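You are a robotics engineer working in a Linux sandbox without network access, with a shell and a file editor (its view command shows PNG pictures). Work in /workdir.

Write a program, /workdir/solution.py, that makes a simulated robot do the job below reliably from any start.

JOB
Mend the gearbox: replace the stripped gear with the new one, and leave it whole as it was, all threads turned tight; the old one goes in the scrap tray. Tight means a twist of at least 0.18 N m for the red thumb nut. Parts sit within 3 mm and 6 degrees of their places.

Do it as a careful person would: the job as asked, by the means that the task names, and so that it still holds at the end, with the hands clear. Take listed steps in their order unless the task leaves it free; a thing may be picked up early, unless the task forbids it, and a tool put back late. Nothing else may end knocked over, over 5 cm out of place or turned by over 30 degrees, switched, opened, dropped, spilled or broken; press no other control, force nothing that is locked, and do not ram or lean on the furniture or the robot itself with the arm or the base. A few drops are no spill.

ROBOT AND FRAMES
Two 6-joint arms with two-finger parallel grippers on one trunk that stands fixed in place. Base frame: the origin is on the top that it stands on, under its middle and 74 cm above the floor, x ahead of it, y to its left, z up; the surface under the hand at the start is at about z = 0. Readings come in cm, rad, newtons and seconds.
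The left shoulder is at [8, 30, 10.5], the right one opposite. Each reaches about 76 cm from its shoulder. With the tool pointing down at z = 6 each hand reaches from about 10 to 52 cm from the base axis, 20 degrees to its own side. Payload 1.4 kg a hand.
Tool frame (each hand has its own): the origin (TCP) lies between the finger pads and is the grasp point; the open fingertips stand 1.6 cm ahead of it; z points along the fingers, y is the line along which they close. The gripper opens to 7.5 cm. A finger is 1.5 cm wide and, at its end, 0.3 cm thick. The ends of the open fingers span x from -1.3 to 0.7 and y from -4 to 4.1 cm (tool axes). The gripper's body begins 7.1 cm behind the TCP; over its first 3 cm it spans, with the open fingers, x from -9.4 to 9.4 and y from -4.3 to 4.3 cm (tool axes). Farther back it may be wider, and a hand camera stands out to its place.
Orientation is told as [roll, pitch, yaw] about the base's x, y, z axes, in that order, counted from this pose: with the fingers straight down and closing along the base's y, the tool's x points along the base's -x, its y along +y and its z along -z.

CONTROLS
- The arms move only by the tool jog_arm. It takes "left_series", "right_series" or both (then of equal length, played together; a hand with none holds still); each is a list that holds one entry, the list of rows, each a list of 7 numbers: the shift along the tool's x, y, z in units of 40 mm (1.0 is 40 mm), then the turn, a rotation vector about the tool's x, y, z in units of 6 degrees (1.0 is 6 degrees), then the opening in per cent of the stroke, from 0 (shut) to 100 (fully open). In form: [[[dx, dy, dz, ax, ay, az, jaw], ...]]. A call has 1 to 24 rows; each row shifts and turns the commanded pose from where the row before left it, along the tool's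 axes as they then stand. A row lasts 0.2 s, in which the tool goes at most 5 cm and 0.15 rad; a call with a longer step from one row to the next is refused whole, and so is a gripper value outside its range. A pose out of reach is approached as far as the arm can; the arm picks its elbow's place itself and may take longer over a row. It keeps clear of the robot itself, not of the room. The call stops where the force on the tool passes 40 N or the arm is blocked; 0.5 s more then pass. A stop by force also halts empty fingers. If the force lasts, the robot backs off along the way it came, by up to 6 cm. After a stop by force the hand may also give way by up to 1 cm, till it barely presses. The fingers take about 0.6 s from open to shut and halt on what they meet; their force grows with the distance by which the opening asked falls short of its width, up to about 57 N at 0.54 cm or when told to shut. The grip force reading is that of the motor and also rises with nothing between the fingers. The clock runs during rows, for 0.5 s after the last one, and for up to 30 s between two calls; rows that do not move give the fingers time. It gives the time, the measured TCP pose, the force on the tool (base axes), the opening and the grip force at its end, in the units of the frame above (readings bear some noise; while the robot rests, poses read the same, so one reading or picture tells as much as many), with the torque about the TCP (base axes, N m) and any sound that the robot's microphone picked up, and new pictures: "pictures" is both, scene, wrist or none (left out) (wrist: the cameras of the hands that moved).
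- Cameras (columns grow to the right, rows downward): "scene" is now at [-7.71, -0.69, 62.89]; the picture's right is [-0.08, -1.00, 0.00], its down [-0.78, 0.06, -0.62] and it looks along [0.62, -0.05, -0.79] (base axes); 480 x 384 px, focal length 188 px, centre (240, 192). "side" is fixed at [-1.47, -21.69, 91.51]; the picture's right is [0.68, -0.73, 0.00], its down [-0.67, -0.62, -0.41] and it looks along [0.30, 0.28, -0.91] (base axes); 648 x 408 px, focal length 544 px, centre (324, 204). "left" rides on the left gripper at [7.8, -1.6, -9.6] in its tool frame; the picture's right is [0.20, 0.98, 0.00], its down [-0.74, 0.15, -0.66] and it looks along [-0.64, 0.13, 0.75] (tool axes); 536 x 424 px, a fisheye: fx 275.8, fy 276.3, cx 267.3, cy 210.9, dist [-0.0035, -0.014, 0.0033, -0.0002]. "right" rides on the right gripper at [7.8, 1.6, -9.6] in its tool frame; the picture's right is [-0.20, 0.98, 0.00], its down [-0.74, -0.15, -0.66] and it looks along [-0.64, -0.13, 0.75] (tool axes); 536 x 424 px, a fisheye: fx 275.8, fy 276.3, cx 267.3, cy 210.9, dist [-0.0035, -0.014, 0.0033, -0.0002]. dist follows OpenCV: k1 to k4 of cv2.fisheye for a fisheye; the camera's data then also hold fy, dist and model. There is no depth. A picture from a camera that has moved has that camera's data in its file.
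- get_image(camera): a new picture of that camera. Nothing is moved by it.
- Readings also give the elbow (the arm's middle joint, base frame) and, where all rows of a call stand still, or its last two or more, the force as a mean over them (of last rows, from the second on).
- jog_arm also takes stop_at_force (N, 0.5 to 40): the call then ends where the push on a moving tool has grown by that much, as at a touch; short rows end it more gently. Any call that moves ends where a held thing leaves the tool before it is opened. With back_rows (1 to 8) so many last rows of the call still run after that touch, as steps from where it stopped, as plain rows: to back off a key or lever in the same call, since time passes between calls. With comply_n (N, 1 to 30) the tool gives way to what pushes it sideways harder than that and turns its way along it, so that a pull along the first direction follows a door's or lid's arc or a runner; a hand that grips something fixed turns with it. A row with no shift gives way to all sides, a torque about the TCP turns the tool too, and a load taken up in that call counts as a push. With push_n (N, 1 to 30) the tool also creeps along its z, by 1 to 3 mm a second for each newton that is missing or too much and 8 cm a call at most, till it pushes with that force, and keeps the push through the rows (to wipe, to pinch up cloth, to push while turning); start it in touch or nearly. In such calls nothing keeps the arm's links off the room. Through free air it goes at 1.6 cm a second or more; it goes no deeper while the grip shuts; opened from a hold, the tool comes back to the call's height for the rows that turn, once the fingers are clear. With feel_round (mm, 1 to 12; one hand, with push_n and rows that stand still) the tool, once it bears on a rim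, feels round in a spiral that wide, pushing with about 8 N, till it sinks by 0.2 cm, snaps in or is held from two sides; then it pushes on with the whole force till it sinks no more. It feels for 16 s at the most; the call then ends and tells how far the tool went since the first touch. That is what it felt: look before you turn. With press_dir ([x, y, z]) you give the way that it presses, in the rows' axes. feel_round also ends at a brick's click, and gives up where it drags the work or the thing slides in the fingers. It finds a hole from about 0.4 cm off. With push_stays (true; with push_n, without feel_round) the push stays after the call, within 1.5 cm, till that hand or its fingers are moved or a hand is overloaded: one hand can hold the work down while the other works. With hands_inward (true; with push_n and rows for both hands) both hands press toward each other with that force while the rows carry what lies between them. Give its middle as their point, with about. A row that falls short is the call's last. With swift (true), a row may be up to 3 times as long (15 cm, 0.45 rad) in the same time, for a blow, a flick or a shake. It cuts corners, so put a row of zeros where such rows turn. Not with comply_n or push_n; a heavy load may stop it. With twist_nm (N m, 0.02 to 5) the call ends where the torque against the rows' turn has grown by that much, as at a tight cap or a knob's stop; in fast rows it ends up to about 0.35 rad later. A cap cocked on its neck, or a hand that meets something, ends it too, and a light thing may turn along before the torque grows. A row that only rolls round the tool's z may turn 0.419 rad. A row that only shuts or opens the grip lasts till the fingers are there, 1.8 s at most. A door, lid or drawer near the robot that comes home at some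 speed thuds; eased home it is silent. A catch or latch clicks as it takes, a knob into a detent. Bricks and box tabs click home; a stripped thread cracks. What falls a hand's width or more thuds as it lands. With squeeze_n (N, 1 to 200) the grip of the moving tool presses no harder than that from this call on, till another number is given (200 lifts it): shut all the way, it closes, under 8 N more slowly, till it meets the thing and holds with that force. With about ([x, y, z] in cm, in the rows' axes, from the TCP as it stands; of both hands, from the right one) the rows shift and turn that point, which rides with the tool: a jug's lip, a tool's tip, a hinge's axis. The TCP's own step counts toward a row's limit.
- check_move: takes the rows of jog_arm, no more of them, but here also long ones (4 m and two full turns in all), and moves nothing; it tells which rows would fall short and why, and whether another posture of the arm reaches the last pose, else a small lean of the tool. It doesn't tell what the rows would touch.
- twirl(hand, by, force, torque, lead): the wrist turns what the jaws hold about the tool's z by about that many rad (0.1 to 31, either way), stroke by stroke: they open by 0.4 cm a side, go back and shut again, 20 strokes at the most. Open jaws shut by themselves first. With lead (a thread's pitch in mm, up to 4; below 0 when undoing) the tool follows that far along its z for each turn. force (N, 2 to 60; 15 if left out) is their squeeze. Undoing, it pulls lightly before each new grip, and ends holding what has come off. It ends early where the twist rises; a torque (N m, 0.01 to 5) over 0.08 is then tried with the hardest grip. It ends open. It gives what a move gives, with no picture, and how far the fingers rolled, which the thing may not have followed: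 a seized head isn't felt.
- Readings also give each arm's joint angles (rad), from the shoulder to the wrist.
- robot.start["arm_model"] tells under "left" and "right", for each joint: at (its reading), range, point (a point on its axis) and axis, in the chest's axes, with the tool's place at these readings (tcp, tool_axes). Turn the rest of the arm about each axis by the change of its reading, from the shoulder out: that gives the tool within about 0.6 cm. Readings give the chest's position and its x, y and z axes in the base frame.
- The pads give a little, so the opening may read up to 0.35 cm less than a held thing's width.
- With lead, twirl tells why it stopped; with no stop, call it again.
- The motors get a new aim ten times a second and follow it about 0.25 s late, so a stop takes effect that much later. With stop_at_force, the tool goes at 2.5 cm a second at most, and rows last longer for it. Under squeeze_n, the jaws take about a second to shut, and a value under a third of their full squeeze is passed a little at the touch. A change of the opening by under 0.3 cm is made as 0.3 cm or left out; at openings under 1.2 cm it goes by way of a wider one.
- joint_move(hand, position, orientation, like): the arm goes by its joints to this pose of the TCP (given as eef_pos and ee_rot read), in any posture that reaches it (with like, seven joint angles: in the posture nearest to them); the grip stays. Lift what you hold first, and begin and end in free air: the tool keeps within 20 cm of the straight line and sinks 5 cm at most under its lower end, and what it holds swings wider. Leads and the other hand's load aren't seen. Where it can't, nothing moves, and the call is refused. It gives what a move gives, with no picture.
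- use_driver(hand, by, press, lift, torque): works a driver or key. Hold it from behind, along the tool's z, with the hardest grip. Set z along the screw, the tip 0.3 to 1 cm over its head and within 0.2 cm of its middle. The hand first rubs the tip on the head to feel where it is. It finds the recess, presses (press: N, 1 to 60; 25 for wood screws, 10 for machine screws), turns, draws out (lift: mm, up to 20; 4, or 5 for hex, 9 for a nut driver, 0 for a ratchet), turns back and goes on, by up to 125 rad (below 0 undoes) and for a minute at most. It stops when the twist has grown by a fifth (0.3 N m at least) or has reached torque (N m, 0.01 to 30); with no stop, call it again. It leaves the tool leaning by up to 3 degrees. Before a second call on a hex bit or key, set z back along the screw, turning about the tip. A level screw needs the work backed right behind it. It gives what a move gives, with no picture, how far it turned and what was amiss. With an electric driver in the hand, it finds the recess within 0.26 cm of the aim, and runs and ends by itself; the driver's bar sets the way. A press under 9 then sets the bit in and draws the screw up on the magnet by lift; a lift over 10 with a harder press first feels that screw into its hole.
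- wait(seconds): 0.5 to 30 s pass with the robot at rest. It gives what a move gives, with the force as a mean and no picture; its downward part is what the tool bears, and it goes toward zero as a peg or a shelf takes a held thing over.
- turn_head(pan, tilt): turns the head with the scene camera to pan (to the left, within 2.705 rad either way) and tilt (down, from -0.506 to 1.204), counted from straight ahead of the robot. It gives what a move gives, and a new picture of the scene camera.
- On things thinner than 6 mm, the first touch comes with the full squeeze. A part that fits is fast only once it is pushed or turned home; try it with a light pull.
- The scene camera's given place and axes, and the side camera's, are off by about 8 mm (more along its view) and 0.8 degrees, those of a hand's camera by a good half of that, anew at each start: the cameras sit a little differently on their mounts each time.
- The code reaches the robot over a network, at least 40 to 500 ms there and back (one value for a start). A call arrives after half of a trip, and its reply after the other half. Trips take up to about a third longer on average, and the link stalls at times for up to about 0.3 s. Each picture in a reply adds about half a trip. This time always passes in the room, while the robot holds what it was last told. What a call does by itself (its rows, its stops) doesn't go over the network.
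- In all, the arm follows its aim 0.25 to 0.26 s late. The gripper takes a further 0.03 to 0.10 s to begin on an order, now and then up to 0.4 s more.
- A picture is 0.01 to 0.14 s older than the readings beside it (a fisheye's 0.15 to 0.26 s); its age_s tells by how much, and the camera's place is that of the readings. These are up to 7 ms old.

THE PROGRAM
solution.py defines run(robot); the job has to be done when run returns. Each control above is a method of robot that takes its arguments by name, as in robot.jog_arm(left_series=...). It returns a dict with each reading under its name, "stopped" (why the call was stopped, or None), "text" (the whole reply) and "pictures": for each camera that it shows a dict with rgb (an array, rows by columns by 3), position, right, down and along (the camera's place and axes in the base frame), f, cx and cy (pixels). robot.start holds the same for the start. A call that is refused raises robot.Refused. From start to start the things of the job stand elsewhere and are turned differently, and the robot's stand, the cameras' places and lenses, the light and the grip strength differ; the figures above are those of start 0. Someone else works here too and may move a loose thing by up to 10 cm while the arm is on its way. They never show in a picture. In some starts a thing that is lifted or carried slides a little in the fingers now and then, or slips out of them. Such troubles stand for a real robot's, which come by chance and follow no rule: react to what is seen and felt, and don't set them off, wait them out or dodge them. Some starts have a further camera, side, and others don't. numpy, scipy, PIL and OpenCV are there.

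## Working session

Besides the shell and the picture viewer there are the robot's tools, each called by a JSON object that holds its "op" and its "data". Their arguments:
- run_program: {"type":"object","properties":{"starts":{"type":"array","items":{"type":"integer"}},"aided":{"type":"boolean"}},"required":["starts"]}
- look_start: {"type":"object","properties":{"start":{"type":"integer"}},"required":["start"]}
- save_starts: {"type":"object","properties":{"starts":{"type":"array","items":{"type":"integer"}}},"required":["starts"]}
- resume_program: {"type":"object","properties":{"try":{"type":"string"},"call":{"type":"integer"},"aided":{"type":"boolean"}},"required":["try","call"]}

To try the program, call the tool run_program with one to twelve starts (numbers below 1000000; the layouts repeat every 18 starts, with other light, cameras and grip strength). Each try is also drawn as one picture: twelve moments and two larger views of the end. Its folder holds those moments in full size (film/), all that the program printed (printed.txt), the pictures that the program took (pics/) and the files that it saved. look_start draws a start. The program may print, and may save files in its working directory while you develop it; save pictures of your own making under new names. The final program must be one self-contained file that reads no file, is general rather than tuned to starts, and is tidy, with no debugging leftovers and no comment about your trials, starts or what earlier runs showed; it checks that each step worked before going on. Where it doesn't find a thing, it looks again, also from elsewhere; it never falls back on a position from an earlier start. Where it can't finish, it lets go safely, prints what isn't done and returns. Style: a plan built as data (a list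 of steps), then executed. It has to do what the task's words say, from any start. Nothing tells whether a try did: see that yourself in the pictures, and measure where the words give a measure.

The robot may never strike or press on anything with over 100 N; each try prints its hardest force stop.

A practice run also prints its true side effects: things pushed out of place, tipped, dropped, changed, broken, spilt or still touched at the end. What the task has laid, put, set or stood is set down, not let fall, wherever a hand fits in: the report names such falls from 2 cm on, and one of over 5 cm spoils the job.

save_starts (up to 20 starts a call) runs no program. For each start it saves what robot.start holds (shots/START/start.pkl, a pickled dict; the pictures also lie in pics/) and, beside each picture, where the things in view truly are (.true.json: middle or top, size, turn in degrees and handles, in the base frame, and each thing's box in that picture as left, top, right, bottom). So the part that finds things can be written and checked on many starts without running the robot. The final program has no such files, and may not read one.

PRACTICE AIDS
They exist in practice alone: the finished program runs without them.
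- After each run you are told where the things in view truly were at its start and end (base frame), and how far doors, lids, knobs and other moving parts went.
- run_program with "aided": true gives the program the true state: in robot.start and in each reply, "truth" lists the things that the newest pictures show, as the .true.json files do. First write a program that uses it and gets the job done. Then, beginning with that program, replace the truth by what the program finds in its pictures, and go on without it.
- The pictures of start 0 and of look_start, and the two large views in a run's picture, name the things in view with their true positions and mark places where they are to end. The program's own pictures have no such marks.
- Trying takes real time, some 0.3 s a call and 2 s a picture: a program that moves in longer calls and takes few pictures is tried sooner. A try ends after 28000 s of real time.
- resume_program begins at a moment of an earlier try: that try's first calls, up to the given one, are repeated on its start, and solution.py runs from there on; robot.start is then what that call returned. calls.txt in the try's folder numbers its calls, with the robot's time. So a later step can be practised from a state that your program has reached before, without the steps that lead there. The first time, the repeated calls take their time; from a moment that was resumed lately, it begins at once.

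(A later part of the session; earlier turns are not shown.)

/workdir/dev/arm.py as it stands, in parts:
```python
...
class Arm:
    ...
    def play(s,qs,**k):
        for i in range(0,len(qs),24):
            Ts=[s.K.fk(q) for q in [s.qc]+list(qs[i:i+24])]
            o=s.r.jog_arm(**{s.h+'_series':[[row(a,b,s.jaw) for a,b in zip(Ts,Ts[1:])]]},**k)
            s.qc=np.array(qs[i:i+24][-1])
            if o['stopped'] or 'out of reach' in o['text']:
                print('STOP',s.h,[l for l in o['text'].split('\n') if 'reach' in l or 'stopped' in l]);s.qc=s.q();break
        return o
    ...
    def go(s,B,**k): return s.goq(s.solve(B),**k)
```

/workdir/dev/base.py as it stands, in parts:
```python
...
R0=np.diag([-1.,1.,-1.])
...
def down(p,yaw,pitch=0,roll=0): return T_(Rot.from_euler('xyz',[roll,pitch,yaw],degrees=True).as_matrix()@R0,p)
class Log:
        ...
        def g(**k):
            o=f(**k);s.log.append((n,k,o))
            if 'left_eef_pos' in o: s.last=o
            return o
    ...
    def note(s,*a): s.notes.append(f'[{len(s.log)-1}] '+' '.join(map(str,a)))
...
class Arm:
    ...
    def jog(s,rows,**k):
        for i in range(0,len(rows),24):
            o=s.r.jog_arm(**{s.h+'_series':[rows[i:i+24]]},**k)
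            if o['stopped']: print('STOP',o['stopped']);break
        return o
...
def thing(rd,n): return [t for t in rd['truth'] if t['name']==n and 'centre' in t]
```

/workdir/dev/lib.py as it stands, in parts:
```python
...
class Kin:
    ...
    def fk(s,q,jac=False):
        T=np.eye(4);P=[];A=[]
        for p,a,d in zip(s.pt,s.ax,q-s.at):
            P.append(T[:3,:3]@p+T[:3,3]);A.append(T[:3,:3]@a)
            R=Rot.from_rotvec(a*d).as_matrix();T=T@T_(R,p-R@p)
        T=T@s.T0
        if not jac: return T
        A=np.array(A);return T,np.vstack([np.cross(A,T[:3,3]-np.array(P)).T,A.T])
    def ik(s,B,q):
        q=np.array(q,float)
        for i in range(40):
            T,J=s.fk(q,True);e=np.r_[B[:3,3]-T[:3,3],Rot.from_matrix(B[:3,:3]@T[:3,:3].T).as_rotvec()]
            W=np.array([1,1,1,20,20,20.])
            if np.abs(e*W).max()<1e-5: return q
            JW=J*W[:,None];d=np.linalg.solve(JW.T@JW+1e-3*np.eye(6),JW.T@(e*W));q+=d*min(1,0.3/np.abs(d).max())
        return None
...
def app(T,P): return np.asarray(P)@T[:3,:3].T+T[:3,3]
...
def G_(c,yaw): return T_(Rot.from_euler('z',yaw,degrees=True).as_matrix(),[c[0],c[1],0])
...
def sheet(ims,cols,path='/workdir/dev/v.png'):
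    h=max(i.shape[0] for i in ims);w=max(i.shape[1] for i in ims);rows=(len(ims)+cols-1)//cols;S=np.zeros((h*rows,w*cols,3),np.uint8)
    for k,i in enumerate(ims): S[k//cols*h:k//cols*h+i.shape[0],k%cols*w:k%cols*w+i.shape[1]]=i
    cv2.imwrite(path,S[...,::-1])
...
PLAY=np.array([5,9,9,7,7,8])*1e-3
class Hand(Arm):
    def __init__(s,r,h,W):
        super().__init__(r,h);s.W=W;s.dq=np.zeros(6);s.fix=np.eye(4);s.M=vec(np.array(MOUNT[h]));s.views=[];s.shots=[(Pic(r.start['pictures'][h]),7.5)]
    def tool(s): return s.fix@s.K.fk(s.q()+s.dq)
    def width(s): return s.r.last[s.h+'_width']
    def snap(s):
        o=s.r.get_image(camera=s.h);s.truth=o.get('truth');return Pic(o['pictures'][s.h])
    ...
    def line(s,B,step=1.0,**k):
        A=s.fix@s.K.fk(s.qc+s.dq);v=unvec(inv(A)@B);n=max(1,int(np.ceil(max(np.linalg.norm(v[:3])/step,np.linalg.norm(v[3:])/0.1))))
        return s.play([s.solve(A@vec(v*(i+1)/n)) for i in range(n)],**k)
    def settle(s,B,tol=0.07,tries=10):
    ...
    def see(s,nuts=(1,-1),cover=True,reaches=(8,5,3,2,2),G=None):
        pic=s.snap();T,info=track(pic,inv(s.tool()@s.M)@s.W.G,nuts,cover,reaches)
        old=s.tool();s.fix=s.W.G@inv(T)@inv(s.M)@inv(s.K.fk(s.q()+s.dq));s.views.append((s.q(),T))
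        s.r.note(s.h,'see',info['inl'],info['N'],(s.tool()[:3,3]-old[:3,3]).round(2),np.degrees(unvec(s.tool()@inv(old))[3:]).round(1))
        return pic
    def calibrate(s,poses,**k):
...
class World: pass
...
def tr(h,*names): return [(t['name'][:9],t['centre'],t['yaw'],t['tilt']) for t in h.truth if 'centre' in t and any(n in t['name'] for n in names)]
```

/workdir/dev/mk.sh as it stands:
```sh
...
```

```bash
cd /workdir/runs/005_start1; cut -c1-420 notes.txt | sed -e 's/right_//g; s/left_//g' | tail -n +64 | grep -v ' see '; sed -n '43,60p;118,140p' calls.txt | tr '\n' ';'
```

```text
[114] left settle 0 [0.01 0.03 0.02] [ 0.4 -0.1 -0.1]
[116] left settle 1 [-0.02  0.    0.01] [ 0.2 -0.1 -0.2]
[117] left settle 0 [ 0.01 -0.02 -0.04] [ 0.3 -0.3 -0.1]
[119] [('gearbox c', [21.0, -3.2, 3.2], -86.0, 0), ('red thumb', [20.5, 5.2, 6.4], -86.0, 0), ('red thumb', [21.6, -11.6, 7.0], -25.0, 0)]
[120] ['eef_pos: [20.33, 4.73, 7.87]', 'ee_rot: [0.008, -0.009, 0.578]', 'force: [0.1, -1.0, 0.4]', 'mean force: [0.38, -0.6, 0.33]', 'ft_torque: [0.01, 0.01, 0.01]', 'width: 5.87', 'grasp_force: 0.1', 'fingers rolled: -13.439', 'strokes: 5']
[121] [('gearbox c', [21.0, -3.2, 3.2], -86.0, 0), ('red thumb', [20.5, 5.2, 6.6], -41.0, 0), ('red thumb', [21.6, -11.6, 7.0], -25.0, 0)] [20.32  5.07  7.68]
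[122] ['eef_pos: [20.26, 4.71, 7.83]', 'ee_rot: [0.025, -0.028, 0.707]', 'force: [0.5, 1.0, -0.5]', 'mean force: [-0.21, 0.21, -0.19]', 'ft_torque: [0.02, 0.02, 0.03]', 'width: 3.89', 'grasp_force: 0.1', 'fingers rolled: -12.741', 'strokes: 5']
[123] [('gearbox c', [21.0, -3.2, 3.2], -86.0, 0), ('red thumb', [20.5, 5.2, 6.8], -31.0, 0), ('red thumb', [21.6, -11.6, 7.0], -25.0, 0)] [20.33  5.08  7.65]
[124] ['eef_pos: [20.14, 4.84, 8.24]', 'ee_rot: [0.049, -0.043, 0.653]', 'force: [0.2, 0.5, -0.9]', 'mean force: [-0.48, 0.6, -0.57]', 'ft_torque: [-0.02, 0.0, -0.01]', 'width: 3.89', 'grasp_force: 0.1', 'fingers rolled: -12.566', 'strokes: 5']
[125] [('gearbox c', [21.0, -3.2, 3.2], -86.0, 0), ('red thumb', [20.5, 5.2, 7.0], -36.0, 0), ('red thumb', [21.6, -11.6, 7.0], -25.0, 0)] [20.32  5.18  8.04]
[126] ['eef_pos: [20.91, 2.6, 8.31]', 'ee_rot: [0.057, -0.033, 0.609]', 'force: [-0.6, -0.1, -1.1]', 'mean force: [0.06, 0.16, -0.48]', 'ft_torque: [-0.02, 0.02, 0.0]', 'width: 3.89', 'grasp_force: 0.0', 'fingers rolled: -12.566', 'strokes: 5']
[127] [('gearbox c', [21.0, -3.2, 3.2], -86.0, 0), ('red thumb', [21.3, 3.3, 6.4], -67.0, 0), ('red thumb', [21.6, -11.6, 7.0], -25.0, 0)] [21.08  2.92  8.08]
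[128] ['eef_pos: [24.73, -0.53, 7.66]', 'ee_rot: [-0.057, 0.035, -2.587]', 'force: [0.2, -0.2, 0.4]', 'mean force: [0.02, -0.06, 0.17]', 'ft_torque: [-0.02, -0.02, 0.0]', 'width: 0.0', 'grasp_force: 11.5', 'fingers rolled: -9.425', 'strokes: 4', 'stopped: the grip shut on nothing']
[129] [('gearbox c', [21.0, -3.2, 3.2], -86.0, 0), ('red thumb', [21.1, 0.3, 6.4], 83.0, 0), ('red thumb', [21.6, -11.6, 7.0], -25.0, 0)] [24.86  0.2   7.43]
[131] [('gearbox c', [21.0, -3.2, 3.2], -86.0, 0), ('red thumb', [21.1, 0.3, 6.4], 83.0, 0), ('red thumb', [21.6, -11.6, 7.0], -25.0, 0)] 0.0
[136] [('red thumb', [21.1, 0.3, 6.4], 83.0, 0), ('red thumb', [21.6, -11.6, 7.0], -25.0, 0)] [13.08 16.99  3.39]
[137] 2.5 [13.04 17.02  2.85] [-0.2, 0.1, 0.0]
[138] 2.2 [13.03 17.05  2.52] [0.5, -0.4, 0.8]
[139] 1.9 [13.07 16.99  2.25] [-0.9, 0.3, 0.2]
[140] 1.6 [13.02 16.96  1.93] [0.2, -0.7, -0.1]
[141] 1.3 [13.01 17.01  1.63] [-0.7, 0.5, 0.4]
[145] [('red thumb', [21.1, 0.3, 6.4], 83.0, 0), ('red thumb', [21.6, -11.6, 7.0], -25.0, 0)]
[160] right settle 9 [-0.23 -0.05  0.09] [-0.   0.3  0.3]
[172] right settle 9 [-0.2   0.01  0.09] [0.1 0.1 0.2]
[175] 1.15 [('gearbox c', [21.1, -3.1, 6.4], -86.0, 0)]
[177] 8.5 [21.11 -3.47  7.79] [-1.7, -0.7, -2.1] [('gearbox c', [21.0, -3.2, 3.2], -86.0, 0), ('gearbox c', [21.1, -3.2, 6.8], -86.0, 1)]
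[179] 9.5 [21.27 -3.23  8.82] [-0.2, -1.2, -1.9] [('gearbox c', [21.0, -3.2, 3.2], -86.0, 0), ('gearbox c', [21.4, -3.1, 7.8], -86.0, 1)]
[181] 11 [21.5  -3.26  9.97] [-0.5, -1.1, -1.5] [('gearbox c', [21.0, -3.2, 3.2], -86.0, 0), ('gearbox c', [21.5, -3.0, 8.9], -86.0, 1)]
43 38.2 s jog_arm;44 76.7 s twirl;45 76.8 s get_image;46 129.7 s twirl;47 129.7 s get_image;48 206.2 s twirl;49 206.3 s get_image;50 286.8 s twirl;51 286.9 s get_image;52 345.7 s twirl;53 345.8 s get_image;54 394.1 s twirl;55 394.1 s get_image;56 439.0 s twirl;57 439.1 s get_image;58 497.5 s twirl;59 497.6 s get_image;60 500.0 s jog_arm;118 554.4 s get_image;119 555.4 s jog_arm;120 633.9 s twirl;121 634.0 s get_image;122 701.2 s twirl;123 701.2 s get_image;124 767.8 s twirl;125 767.9 s get_image;126 833.2 s twirl;127 833.2 s get_image;128 921.2 s twirl;129 921.3 s get_image;130 922.5 s jog_arm;131 922.6 s get_image;132 923.6 s jog_arm;133 923.7 s get_image;134 928.2 s jog_arm;135 930.2 s jog_arm;136 930.2 s get_image;137 931.0 s jog_arm;138 931.8 s jog_arm;139 932.6 s jog_arm;140 933.3 s jog_arm;
```

View /workdir/runs/005_start1/film.png

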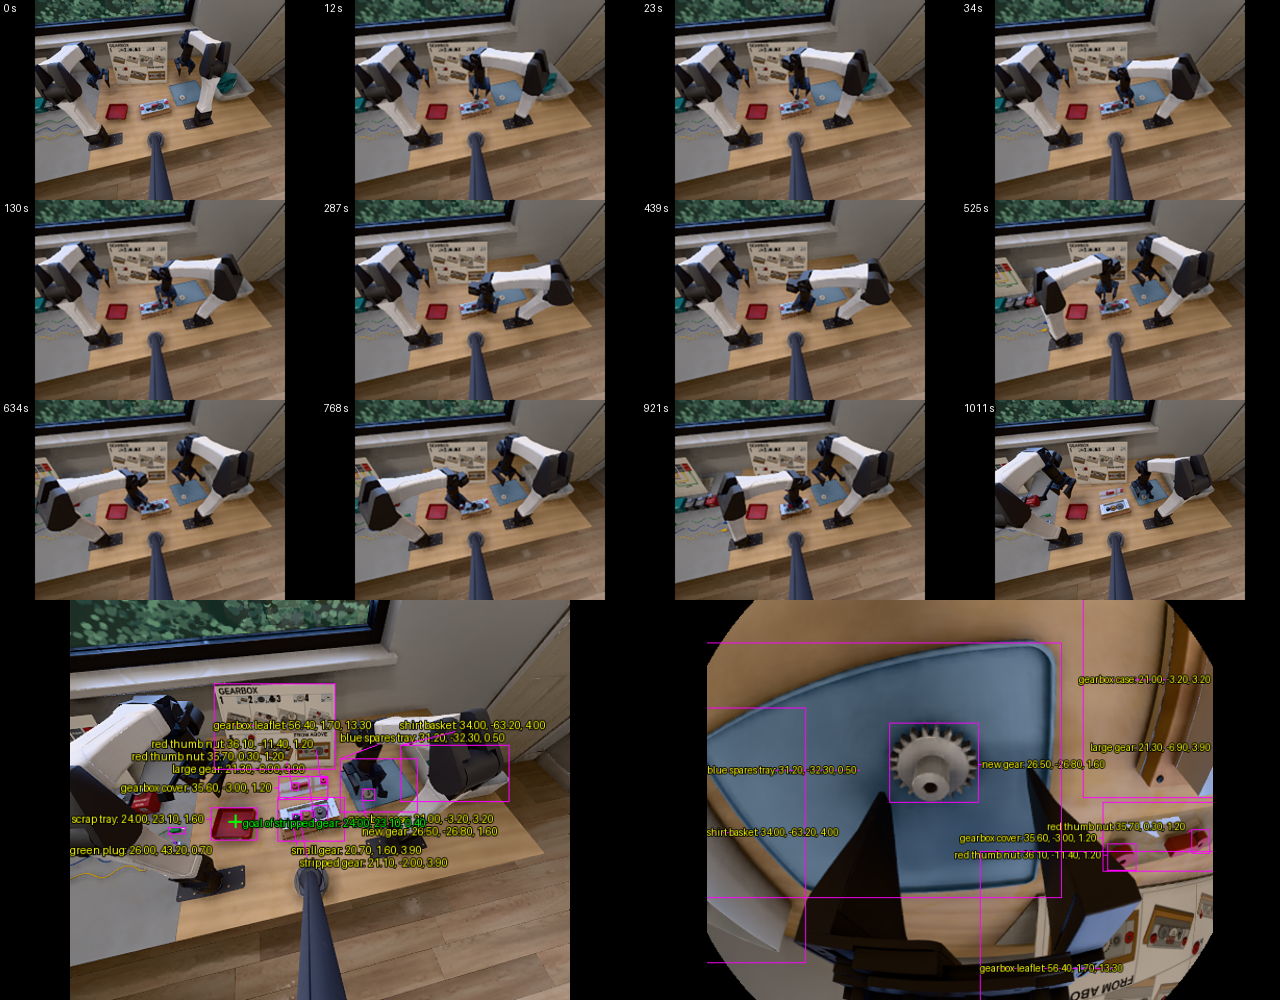

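```bash
cd /workdir/dev; cat > show.py <<'E'
from lib import *
import sys
# show.py run cols idx[:x0,y0,x1,y1[,zoom]] ...
L=pickle.load(open(f'/workdir/runs/{sys.argv[1]}/log.pkl','rb'));ims=[]
for a in sys.argv[3:]:
    i,*c=a.split(':');im=list(L[int(i)][2]['pictures'].values())[0]['rgb']
    if c:
        c=list(map(float,c[0].split(',')));z=c[4] if len(c)>4 else 1;c=list(map(int,c));im=cv2.resize(im[c[1]:c[3],c[0]:c[2]],None,fx=z,fy=z,interpolation=cv2.INTER_CUBIC)
    im=im.copy();cv2.putText(im,i,(3,14),0,.5,(255,255,0),1);ims.append(im)
sheet(ims,int(sys.argv[2]))
E
grep get_image ../runs/005_start1/calls.txt | tail -16 | cut -d' ' -f1 | tr '\n' ' '; python3 show.py 005_start1 3 42:0,0,536,330 174:0,0,536,330 181:0,0,536,330 193:0,0,536,330 196:0,0,536,330 202:0,0,536,330 
```

```text
173 175 177 179 181 184 187 189 193 196 199 202 205 209 212 215 Traceback (most recent call last):
  File "/workdir/dev/show.py", line 6, in <module>
    i,*c=a.split(':');im=list(L[int(i)][2]['pictures'].values())[0]['rgb']
                         ~~~~~~~~~~~~~~~~~~~~~~~~~~~~~~~~~~~~~~~^^^
IndexError: list index out of range
```

```bash
cd /workdir/dev; python3 show.py 005_start1 3 42:0,0,536,330 175:0,0,536,330 181:0,0,536,330 193:0,0,536,330 196:0,0,536,330 202:0,0,536,330 202:210,70,344,170,4 205:200,70,334,170,4 215:185,80,319,180,4
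```

```text
(no output)
```

View /workdir/dev/v.png

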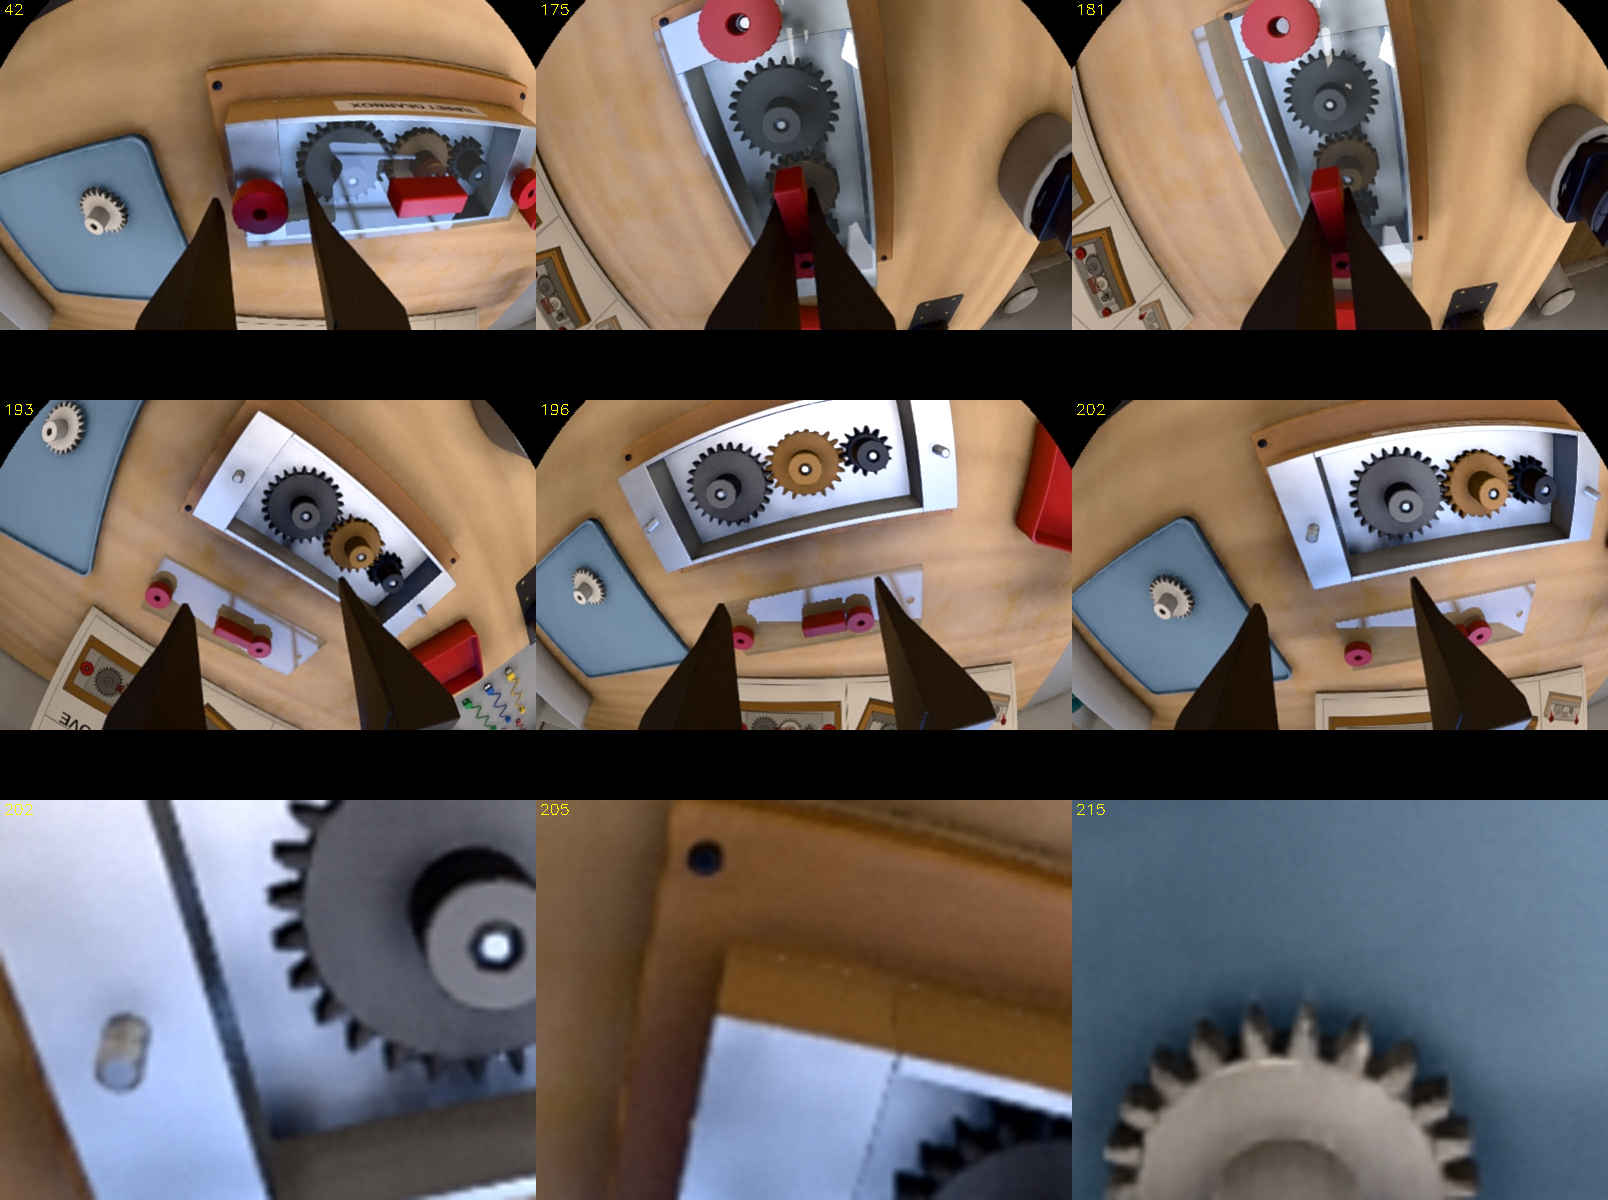

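```bash
cd /workdir/dev
python3 - <<'E'
s=open('/workdir/dev/arm.py').read()
s=s.replace("            s.qc=np.array(qs[i:i+24][-1])\n","            s.qc=np.array(qs[i:i+24][-1]);o['qc']=s.qc.copy();o['q']=s.q();o['hand']=s.h\n")
open('/workdir/dev/arm.py','w').write(s)
E
cat > e4.py <<'E'
def run(robot):
    r=Log(robot)
    try: main(r)
    finally: r.save()
def roll(a,q6,rate=0.41):
    n=max(1,int(np.ceil(abs(q6-a.qc[5])/rate)));d=(q6-a.qc[5])/n*(1 if a.h=='right' else -1)
    a.qc[5]=q6;return [[0,0,0,0,0,float(np.degrees(d)/6),float(a.jaw)]]*n
def jaw(a,j):
    a.jaw=j;return [[0,0,0,0,0,0,float(j)]]
def main(r):
    W=World();g=thing(r.start,'gearbox case')[0];W.G=G_(g['centre'],g['yaw']);c=W.G[:3,3];H={};rng=np.random.default_rng(0)
    h,s='right',1
    a=Hand(r,h,W);a.go(down([30,-27*s,14],30*s))
    a.calibrate([down(c+[3,-4*s,12],y*s) for y in (50,20,-10)])
    P=c+[13,0,0];a.jaw=0
    a.line(down(P+[0,0,12],30));a.line(down(P+[0,0,3],30))
    for z in (2.2,1.8,1.4,1.0,0.6,0.2,-0.4,-1.0,-.4,.2,.6,1,1.4,1.8,2.2,2.6,3):
        a.line(down(P+[0,0,z],30));o=r.wait(seconds=1);r.note(z,(a.tool()[:3,3]-P).round(2),o[h+'_mean force'] if h+'_mean force' in o else o[h+'_force'],(1000*(a.qc-a.q())).round())
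    for i in range(60):
        d=rng.uniform(2,8,6)*rng.choice([-1,1],6)*1e-3;a.play([a.q()+d+PLAY*np.sign(d)]*(1+i%2))
        if i%10==9: a.line(down(P+[0,0,4],30))
    a.line(down(P+[0,0,12],30))
    p=app(W.G,[8.4*s,0,0]);yaw=10*s;a.jaw=50
    a.line(down(p+[0,0,12],yaw),step=3);a.line(down(p+[0,0,9.5],yaw));a.settle(down(p+[0,0,9.3],yaw));a.see();a.settle(down(p+[0,0,9.3],yaw))
    a.line(down(p+[0,0,7.7],yaw),step=.5);a.settle(down(p+[0,0,7.7],yaw));a.see();a.settle(down(p+[0,0,7.7],yaw));a.see()
    a.play([a.q()]*2);r.note(tr(a,'nut','case'))
    def st(o): r.note((a.tool()[:3,3]-p).round(2),round(a.q()[5],3),round(a.qc[5]-a.q()[5],3),o[h+'_force'],o[h+'_ft_torque'],a.width(),o[h+'_grasp_force'],o['stopped'],[l for l in o['text'].split('\n') if 'sound' in l or 'heard' in l])
    sg=1 if h=='right' else -1
    st(a.jog(jaw(a,0),squeeze_n=30));a.see()
    for i in range(12): st(a.jog(roll(a,a.qc[5]-0.015*sg)*1+jaw(a,0)))
    a.see();r.note(tr(a,'nut','case'))
    st(a.jog(roll(a,-1.9*sg)))
    for i in range(14):
        st(a.jog(jaw(a,47)+roll(a,1.9*sg)+jaw(a,47)));st(a.jog(jaw(a,0)+roll(a,-1.9*sg),squeeze_n=12));a.snap();r.note(tr(a,'nut')[1:])
        if i>=8:
            q=a.qc.copy();T=a.K.fk(q);T[2,3]+=1.0;z=a.tool()[2,3];st(a.play([a.K.ik(T,q)]*2))
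            if a.tool()[2,3]>z+0.3: break
            st(a.play([q]*2))
    a.line(down(p+[0,0,9.5],np.degrees(Rot.from_matrix(a.tool()[:3,:3]@R0).as_euler('xyz')[2])));a.line(down(p+[0,0,9.5],yaw));a.see(nuts=(-1,));r.note(tr(a,'nut'),a.tool()[:3,3].round(2))
E
sh mk.sh e4.py
```

```text
(no output)
```

{"op": "run_program", "data": {"starts": [1], "aided": true}}

```text
start 1: the program crashed; ended at 130 s after 128 calls; force stops 0; side effects: none; picture: runs/006_start1/film.png
truly, at the start (base frame, cm): gearbox case middle [21.0, -3.2, 3.2], turned -86.0 degrees; small gear middle [20.7, 1.6, 3.9], turned -86.0 degrees; large gear middle [21.3, -6.9, 3.9], turned -86.0 degrees; new gear middle [26.2, -25.4, 1.6], turned -78.0 degrees; gearbox cover middle [21.0, -3.2, 6.4], turned -86.0 degrees; red thumb nut middle [20.5, 5.2, 6.4], turned -86.0 degrees; red thumb nut middle [21.6, -11.6, 6.4], turned -86.0 degrees; stripped gear middle [21.1, -2.0, 3.9], turned -78.0 degrees; scrap tray top [24.0, 23.1, 0.4], turned -101.0 degrees; blue spares tray middle [30.6, -31.1, 0.5], turned -86.0 degrees; scrap tray middle [24.0, 23.1, 1.6], turned -101.0 degrees; green plug middle [26.0, 43.2, 0.7], turned 180.0 degrees; blue plug middle [20.7, 43.4, 0.7], turned -180.0 degrees; yellow plug middle [15.5, 43.2, 0.7], turned 180.0 degrees; gearbox leaflet middle [56.4, 1.7, 13.3], turned -99.0 degrees; shirt basket middle [34.0, -63.2, 4.0], turned 180.0 degrees
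truly, at the end (base frame, cm): gearbox case middle [21.0, -3.2, 3.2], turned -86.0 degrees; small gear middle [20.7, 1.6, 3.9], turned -86.0 degrees; large gear middle [21.3, -6.9, 3.9], turned -86.0 degrees; new gear middle [26.2, -25.4, 1.6], turned -78.0 degrees; gearbox cover middle [21.0, -3.2, 6.4], turned -86.0 degrees; red thumb nut middle [20.5, 5.2, 6.4], turned -86.0 degrees; red thumb nut middle [21.6, -11.6, 6.4], turned -86.0 degrees; stripped gear middle [21.1, -2.0, 3.9], turned -78.0 degrees; scrap tray top [24.0, 23.1, 0.4], turned -101.0 degrees; scrap tray middle [24.0, 23.1, 1.6], turned -101.0 degrees; green plug middle [26.0, 43.2, 0.7], turned 180.0 degrees; blue spares tray middle [30.6, -31.1, 0.5], turned -86.0 degrees; blue plug middle [20.7, 43.4, 0.7], turned -180.0 degrees; yellow plug middle [15.5, 43.2, 0.7], turned 180.0 degrees; gearbox leaflet middle [56.4, 1.7, 13.3], turned -99.0 degrees
Traceback (most recent call last):
  File "solution.py", line 285, in run
    try: main(r)
         ~~~~^^^
  File "solution.py", line 311, in main
    st(a.jog(jaw(a,0),squeeze_n=30));a.see()
       ^^^^^
AttributeError: 'Hand' object has no attribute 'jog'
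```

```bash
cd /workdir/runs/006_start1; cut -c1-200 notes.txt | grep -v ' see ' | sed -e 's/ None \[\]//'
```

```text
[10] right dq [ 1.1 -0.4  0.6 -0.5  1.7  1.4] 0.9894366197183099
[14] 2.2 [-0.05  0.17  2.92] [-0.05, 0.35, 0.58] [ -3.  13.   9. -12.   0.  -8.]
[16] 1.8 [-0.04  0.17  2.54] [-0.25, 0.04, 0.32] [ -3.  13.  10. -13.   0.  -9.]
[18] 1.4 [0.01 0.18 2.  ] [-0.35, -0.16, 0.38] [ -2.   9.  11. -12.   1.  -8.]
[20] 1.0 [0.08 0.23 1.76] [-0.36, 0.41, 3.3] [ -1.  14.  11. -10.   2.  -7.]
[22] 0.6 [0.08 0.24 1.75] [0.97, 1.13, 5.2] [ -2.  17.  20. -23.   2.  -7.]
[24] 0.2 [0.08 0.25 1.73] [1.27, 1.3, 7.98] [ -2.  21.  29. -36.   2.  -7.]
[26] -0.4 [0.05 0.24 1.69] [0.97, 1.19, 9.6] [ -2.  41.  21. -35.   3.  -7.]
[28] -1.0 [0.05 0.24 1.66] [0.56, 0.89, 11.55] [ -2.  48.  32. -54.   3.  -7.]
[30] -0.4 [0.06 0.23 1.71] [0.87, 1.1, 8.97] [ -1.  41.  21. -36.   3.  -7.]
[32] 0.2 [0.03 0.26 1.73] [0.08, 0.03, 6.2] [ -2.  35.   9. -16.   3.  -6.]
[34] 0.6 [0.05 0.24 1.74] [-0.84, -0.48, 4.45] [-2. 30.  0. -4.  2. -7.]
[36] 1 [0.05 0.22 1.76] [-1.54, -0.92, 2.08] [-1. 24. -6.  6.  4. -7.]
[38] 1.4 [-0.09  0.17  1.78] [-1.19, -1.22, -0.14] [ -3.  21. -16.  14.   3.  -7.]
[40] 1.8 [-0.14  0.14  1.98] [-1.06, -0.6, -0.19] [ -3.  15. -15.  13.   2.  -7.]
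[42] 2.2 [-0.15  0.1   2.24] [-1.03, -1.02, -0.28] [ -3.  10. -14.  11.   3.  -6.]
[44] 2.6 [-0.18  0.05  2.51] [-0.94, -0.88, -0.09] [ -2.   7. -15.  11.   2.  -7.]
[46] 3 [-0.19  0.04  2.83] [-0.68, -0.57, -0.46] [ -2.   4. -13.  10.   2.  -7.]
[119] right settle 4 [ 0.03  0.04 -0.07] [ 0.4  0.1 -0.4]
[122] right settle 2 [ 0.    0.04 -0.12] [-0.  -0.2 -0. ]
[124] right settle 1 [0.   0.04 0.02] [ 0.1  0.  -0. ]
[126] right settle 1 [ 0.03  0.01 -0.03] [-0.  -0.3 -0.1]
[128] [('gearbox c', [21.0, -3.2, 3.2], -86.0, 0), ('red thumb', [20.5, 5.2, 6.4], -86.0, 0), ('red thumb', [21.6, -11.6, 6.4], -86.0, 0)]
```

```bash
cd /workdir; ls dev runs; cat dev/mk.sh; cat dev/base.py dev/kin.py dev/cam.py
```

```text
dev:
Mn.pkl
arm.py
ba0.py
ba1.py
ba2.py
ba3.py
base.py
cam.py
e1.py
e2.py
e3.py
e4.py
fing.pkl
hand.py
kin.py
lay.py
lib.py
mk.sh
scenes0.png
scenes1.png
scenes2.png
show.py
side0.png
t1.py
t2.py
t3.py
t4.py
t5.py
trk.py
v.png

runs:
002_start1
003_start0
004_start1
004_start13
004_start16
005_start1
006_start1
cd /workdir; cat dev/base.py dev/kin.py dev/cam.py dev/trk.py dev/arm.py dev/hand.py > dev/lib.py; [ -n "$1" ] && cat dev/lib.py dev/$1 > solution.py
import numpy as np, pickle, time
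from scipy.spatial.transform import Rotation as Rot
R0=np.diag([-1.,1.,-1.])
def T_(R,p):
    T=np.eye(4);T[:3,:3]=R;T[:3,3]=p;return T
def pose(rd,h): return T_(Rot.from_euler('xyz',rd[h+'_ee_rot']).as_matrix()@R0,rd[h+'_eef_pos'])
def down(p,yaw,pitch=0,roll=0): return T_(Rot.from_euler('xyz',[roll,pitch,yaw],degrees=True).as_matrix()@R0,p)
class Log:
    def __init__(s,robot):
        s.r=robot;s.log=[('start',{},robot.start)];s.last=robot.start;s.start=robot.start;s.Refused=robot.Refused;s.notes=[]
    def __getattr__(s,n):
        f=getattr(s.r,n)
        def g(**k):
            o=f(**k);s.log.append((n,k,o))
            if 'left_eef_pos' in o: s.last=o
            return o
        return g
    def note(s,*a): s.notes.append(f'[{len(s.log)-1}] '+' '.join(map(str,a)))
    def save(s): pickle.dump(s.log,open('log.pkl','wb'));open('notes.txt','w').write('\n'.join(s.notes)+'\n')
def rows_between(A,B,jaw,step=3.0,ang=0.12,nmin=1):
    d=B[:3,3]-A[:3,3];rv=Rot.from_matrix(A[:3,:3].T@B[:3,:3]).as_rotvec()
    n=max(nmin,int(np.ceil(max(np.linalg.norm(d)/step,np.linalg.norm(rv)/ang))))
    rows=[];R=A[:3,:3]
    for i in range(n):
        rows.append([*map(float,R.T@d/n/4),*map(float,np.degrees(rv/n)/6),float(jaw)])
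        R=R@Rot.from_rotvec(rv/n).as_matrix()
    return rows
class Arm:
    def __init__(s,r,h):
        s.r=r;s.h=h;s.cmd=pose(r.last,h);s.jaw=100
    def pose(s): return pose(s.r.last,s.h)
    def jog(s,rows,**k):
        for i in range(0,len(rows),24):
            o=s.r.jog_arm(**{s.h+'_series':[rows[i:i+24]]},**k)
            if o['stopped']: print('STOP',o['stopped']);break
        return o
    def go(s,B,step=3.0,ang=0.12,nmin=1,**k):
        o=s.jog(rows_between(s.cmd,B,s.jaw,step,ang,nmin),**k);s.cmd=B.copy();return o
    def err(s,B):
        P=s.pose();return np.round(P[:3,3]-B[:3,3],2),np.round(np.degrees(Rot.from_matrix(P[:3,:3]@B[:3,:3].T).as_rotvec()),2)
def thing(rd,n): return [t for t in rd['truth'] if t['name']==n and 'centre' in t]
class Kin:
    def __init__(s,start,h):
        m=start['arm_model'][h];k=[0,1,3,4,5,6];s.k=k
        ch=np.array(start['chest position'])
        s.at=np.array(m['at'])[k];s.lim=np.array(m['range'])[k]
        s.pt=np.array(m['point'])[k]+ch;ax=np.array(m['axis'])[k];s.ax=ax/np.linalg.norm(ax,axis=1)[:,None]
        s.T0=T_(Rot.from_matrix(np.array(m['tool_axes']).T).as_matrix(),np.array(m['tcp'])+ch)
    def fk(s,q,jac=False):
        T=np.eye(4);P=[];A=[]
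        for p,a,d in zip(s.pt,s.ax,q-s.at):
            P.append(T[:3,:3]@p+T[:3,3]);A.append(T[:3,:3]@a)
            R=Rot.from_rotvec(a*d).as_matrix();T=T@T_(R,p-R@p)
        T=T@s.T0
        if not jac: return T
        A=np.array(A);return T,np.vstack([np.cross(A,T[:3,3]-np.array(P)).T,A.T])
    def ik(s,B,q):
        q=np.array(q,float)
        for i in range(40):
            T,J=s.fk(q,True);e=np.r_[B[:3,3]-T[:3,3],Rot.from_matrix(B[:3,:3]@T[:3,:3].T).as_rotvec()]
            W=np.array([1,1,1,20,20,20.])
            if np.abs(e*W).max()<1e-5: return q
            JW=J*W[:,None];d=np.linalg.solve(JW.T@JW+1e-3*np.eye(6),JW.T@(e*W));q+=d*min(1,0.3/np.abs(d).max())
        return None
    def q(s,rd,h): return np.array(rd[h+'_joint angles'])[s.k]
import cv2
def inv(T):
    return T_(T[:3,:3].T,-T[:3,:3].T@T[:3,3])
def app(T,P): return np.asarray(P)@T[:3,:3].T+T[:3,3]
def vec(v): return T_(Rot.from_rotvec(v[3:]).as_matrix(),v[:3])
def unvec(T): return np.r_[T[:3,3],Rot.from_matrix(T[:3,:3]).as_rotvec()]
class Pic:
    def __init__(s,p):
        s.rgb=p['rgb'];s.f=np.array([p['f'],p.get('fy',p['f'])]);s.c=np.array([p['cx'],p['cy']]);s.k=p.get('dist') if p.get('model')=='fisheye' else None
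        s.T=T_(Rot.from_matrix(np.array([p['right'],p['down'],p['along']]).T).as_matrix(),p['position'])
    def proj(s,P):
        P=np.asarray(P,float)
        if s.k is None: return P[...,:2]/P[...,2:]*s.f+s.c
        r=np.maximum(np.hypot(P[...,0],P[...,1]),1e-9);t=np.arctan2(r,P[...,2]);t2=t*t
        d=t*(1+t2*(s.k[0]+t2*(s.k[1]+t2*(s.k[2]+t2*s.k[3]))))
        return P[...,:2]*(d/r)[...,None]*s.f+s.c
    def ray(s,uv):
        m=(np.asarray(uv,float)-s.c)/s.f
        if s.k is None:
            v=np.concatenate([m,np.ones_like(m[...,:1])],-1);return v/np.linalg.norm(v,axis=-1,keepdims=True)
        d=np.maximum(np.linalg.norm(m,axis=-1),1e-9);t=d.copy()
        for i in range(6):
            t2=t*t;t=d/(1+t2*(s.k[0]+t2*(s.k[1]+t2*(s.k[2]+t2*s.k[3]))))
        return np.concatenate([m*(np.sin(t)/d)[...,None],np.cos(t)[...,None]],-1)
def G_(c,yaw): return T_(Rot.from_euler('z',yaw,degrees=True).as_matrix(),[c[0],c[1],0])
```

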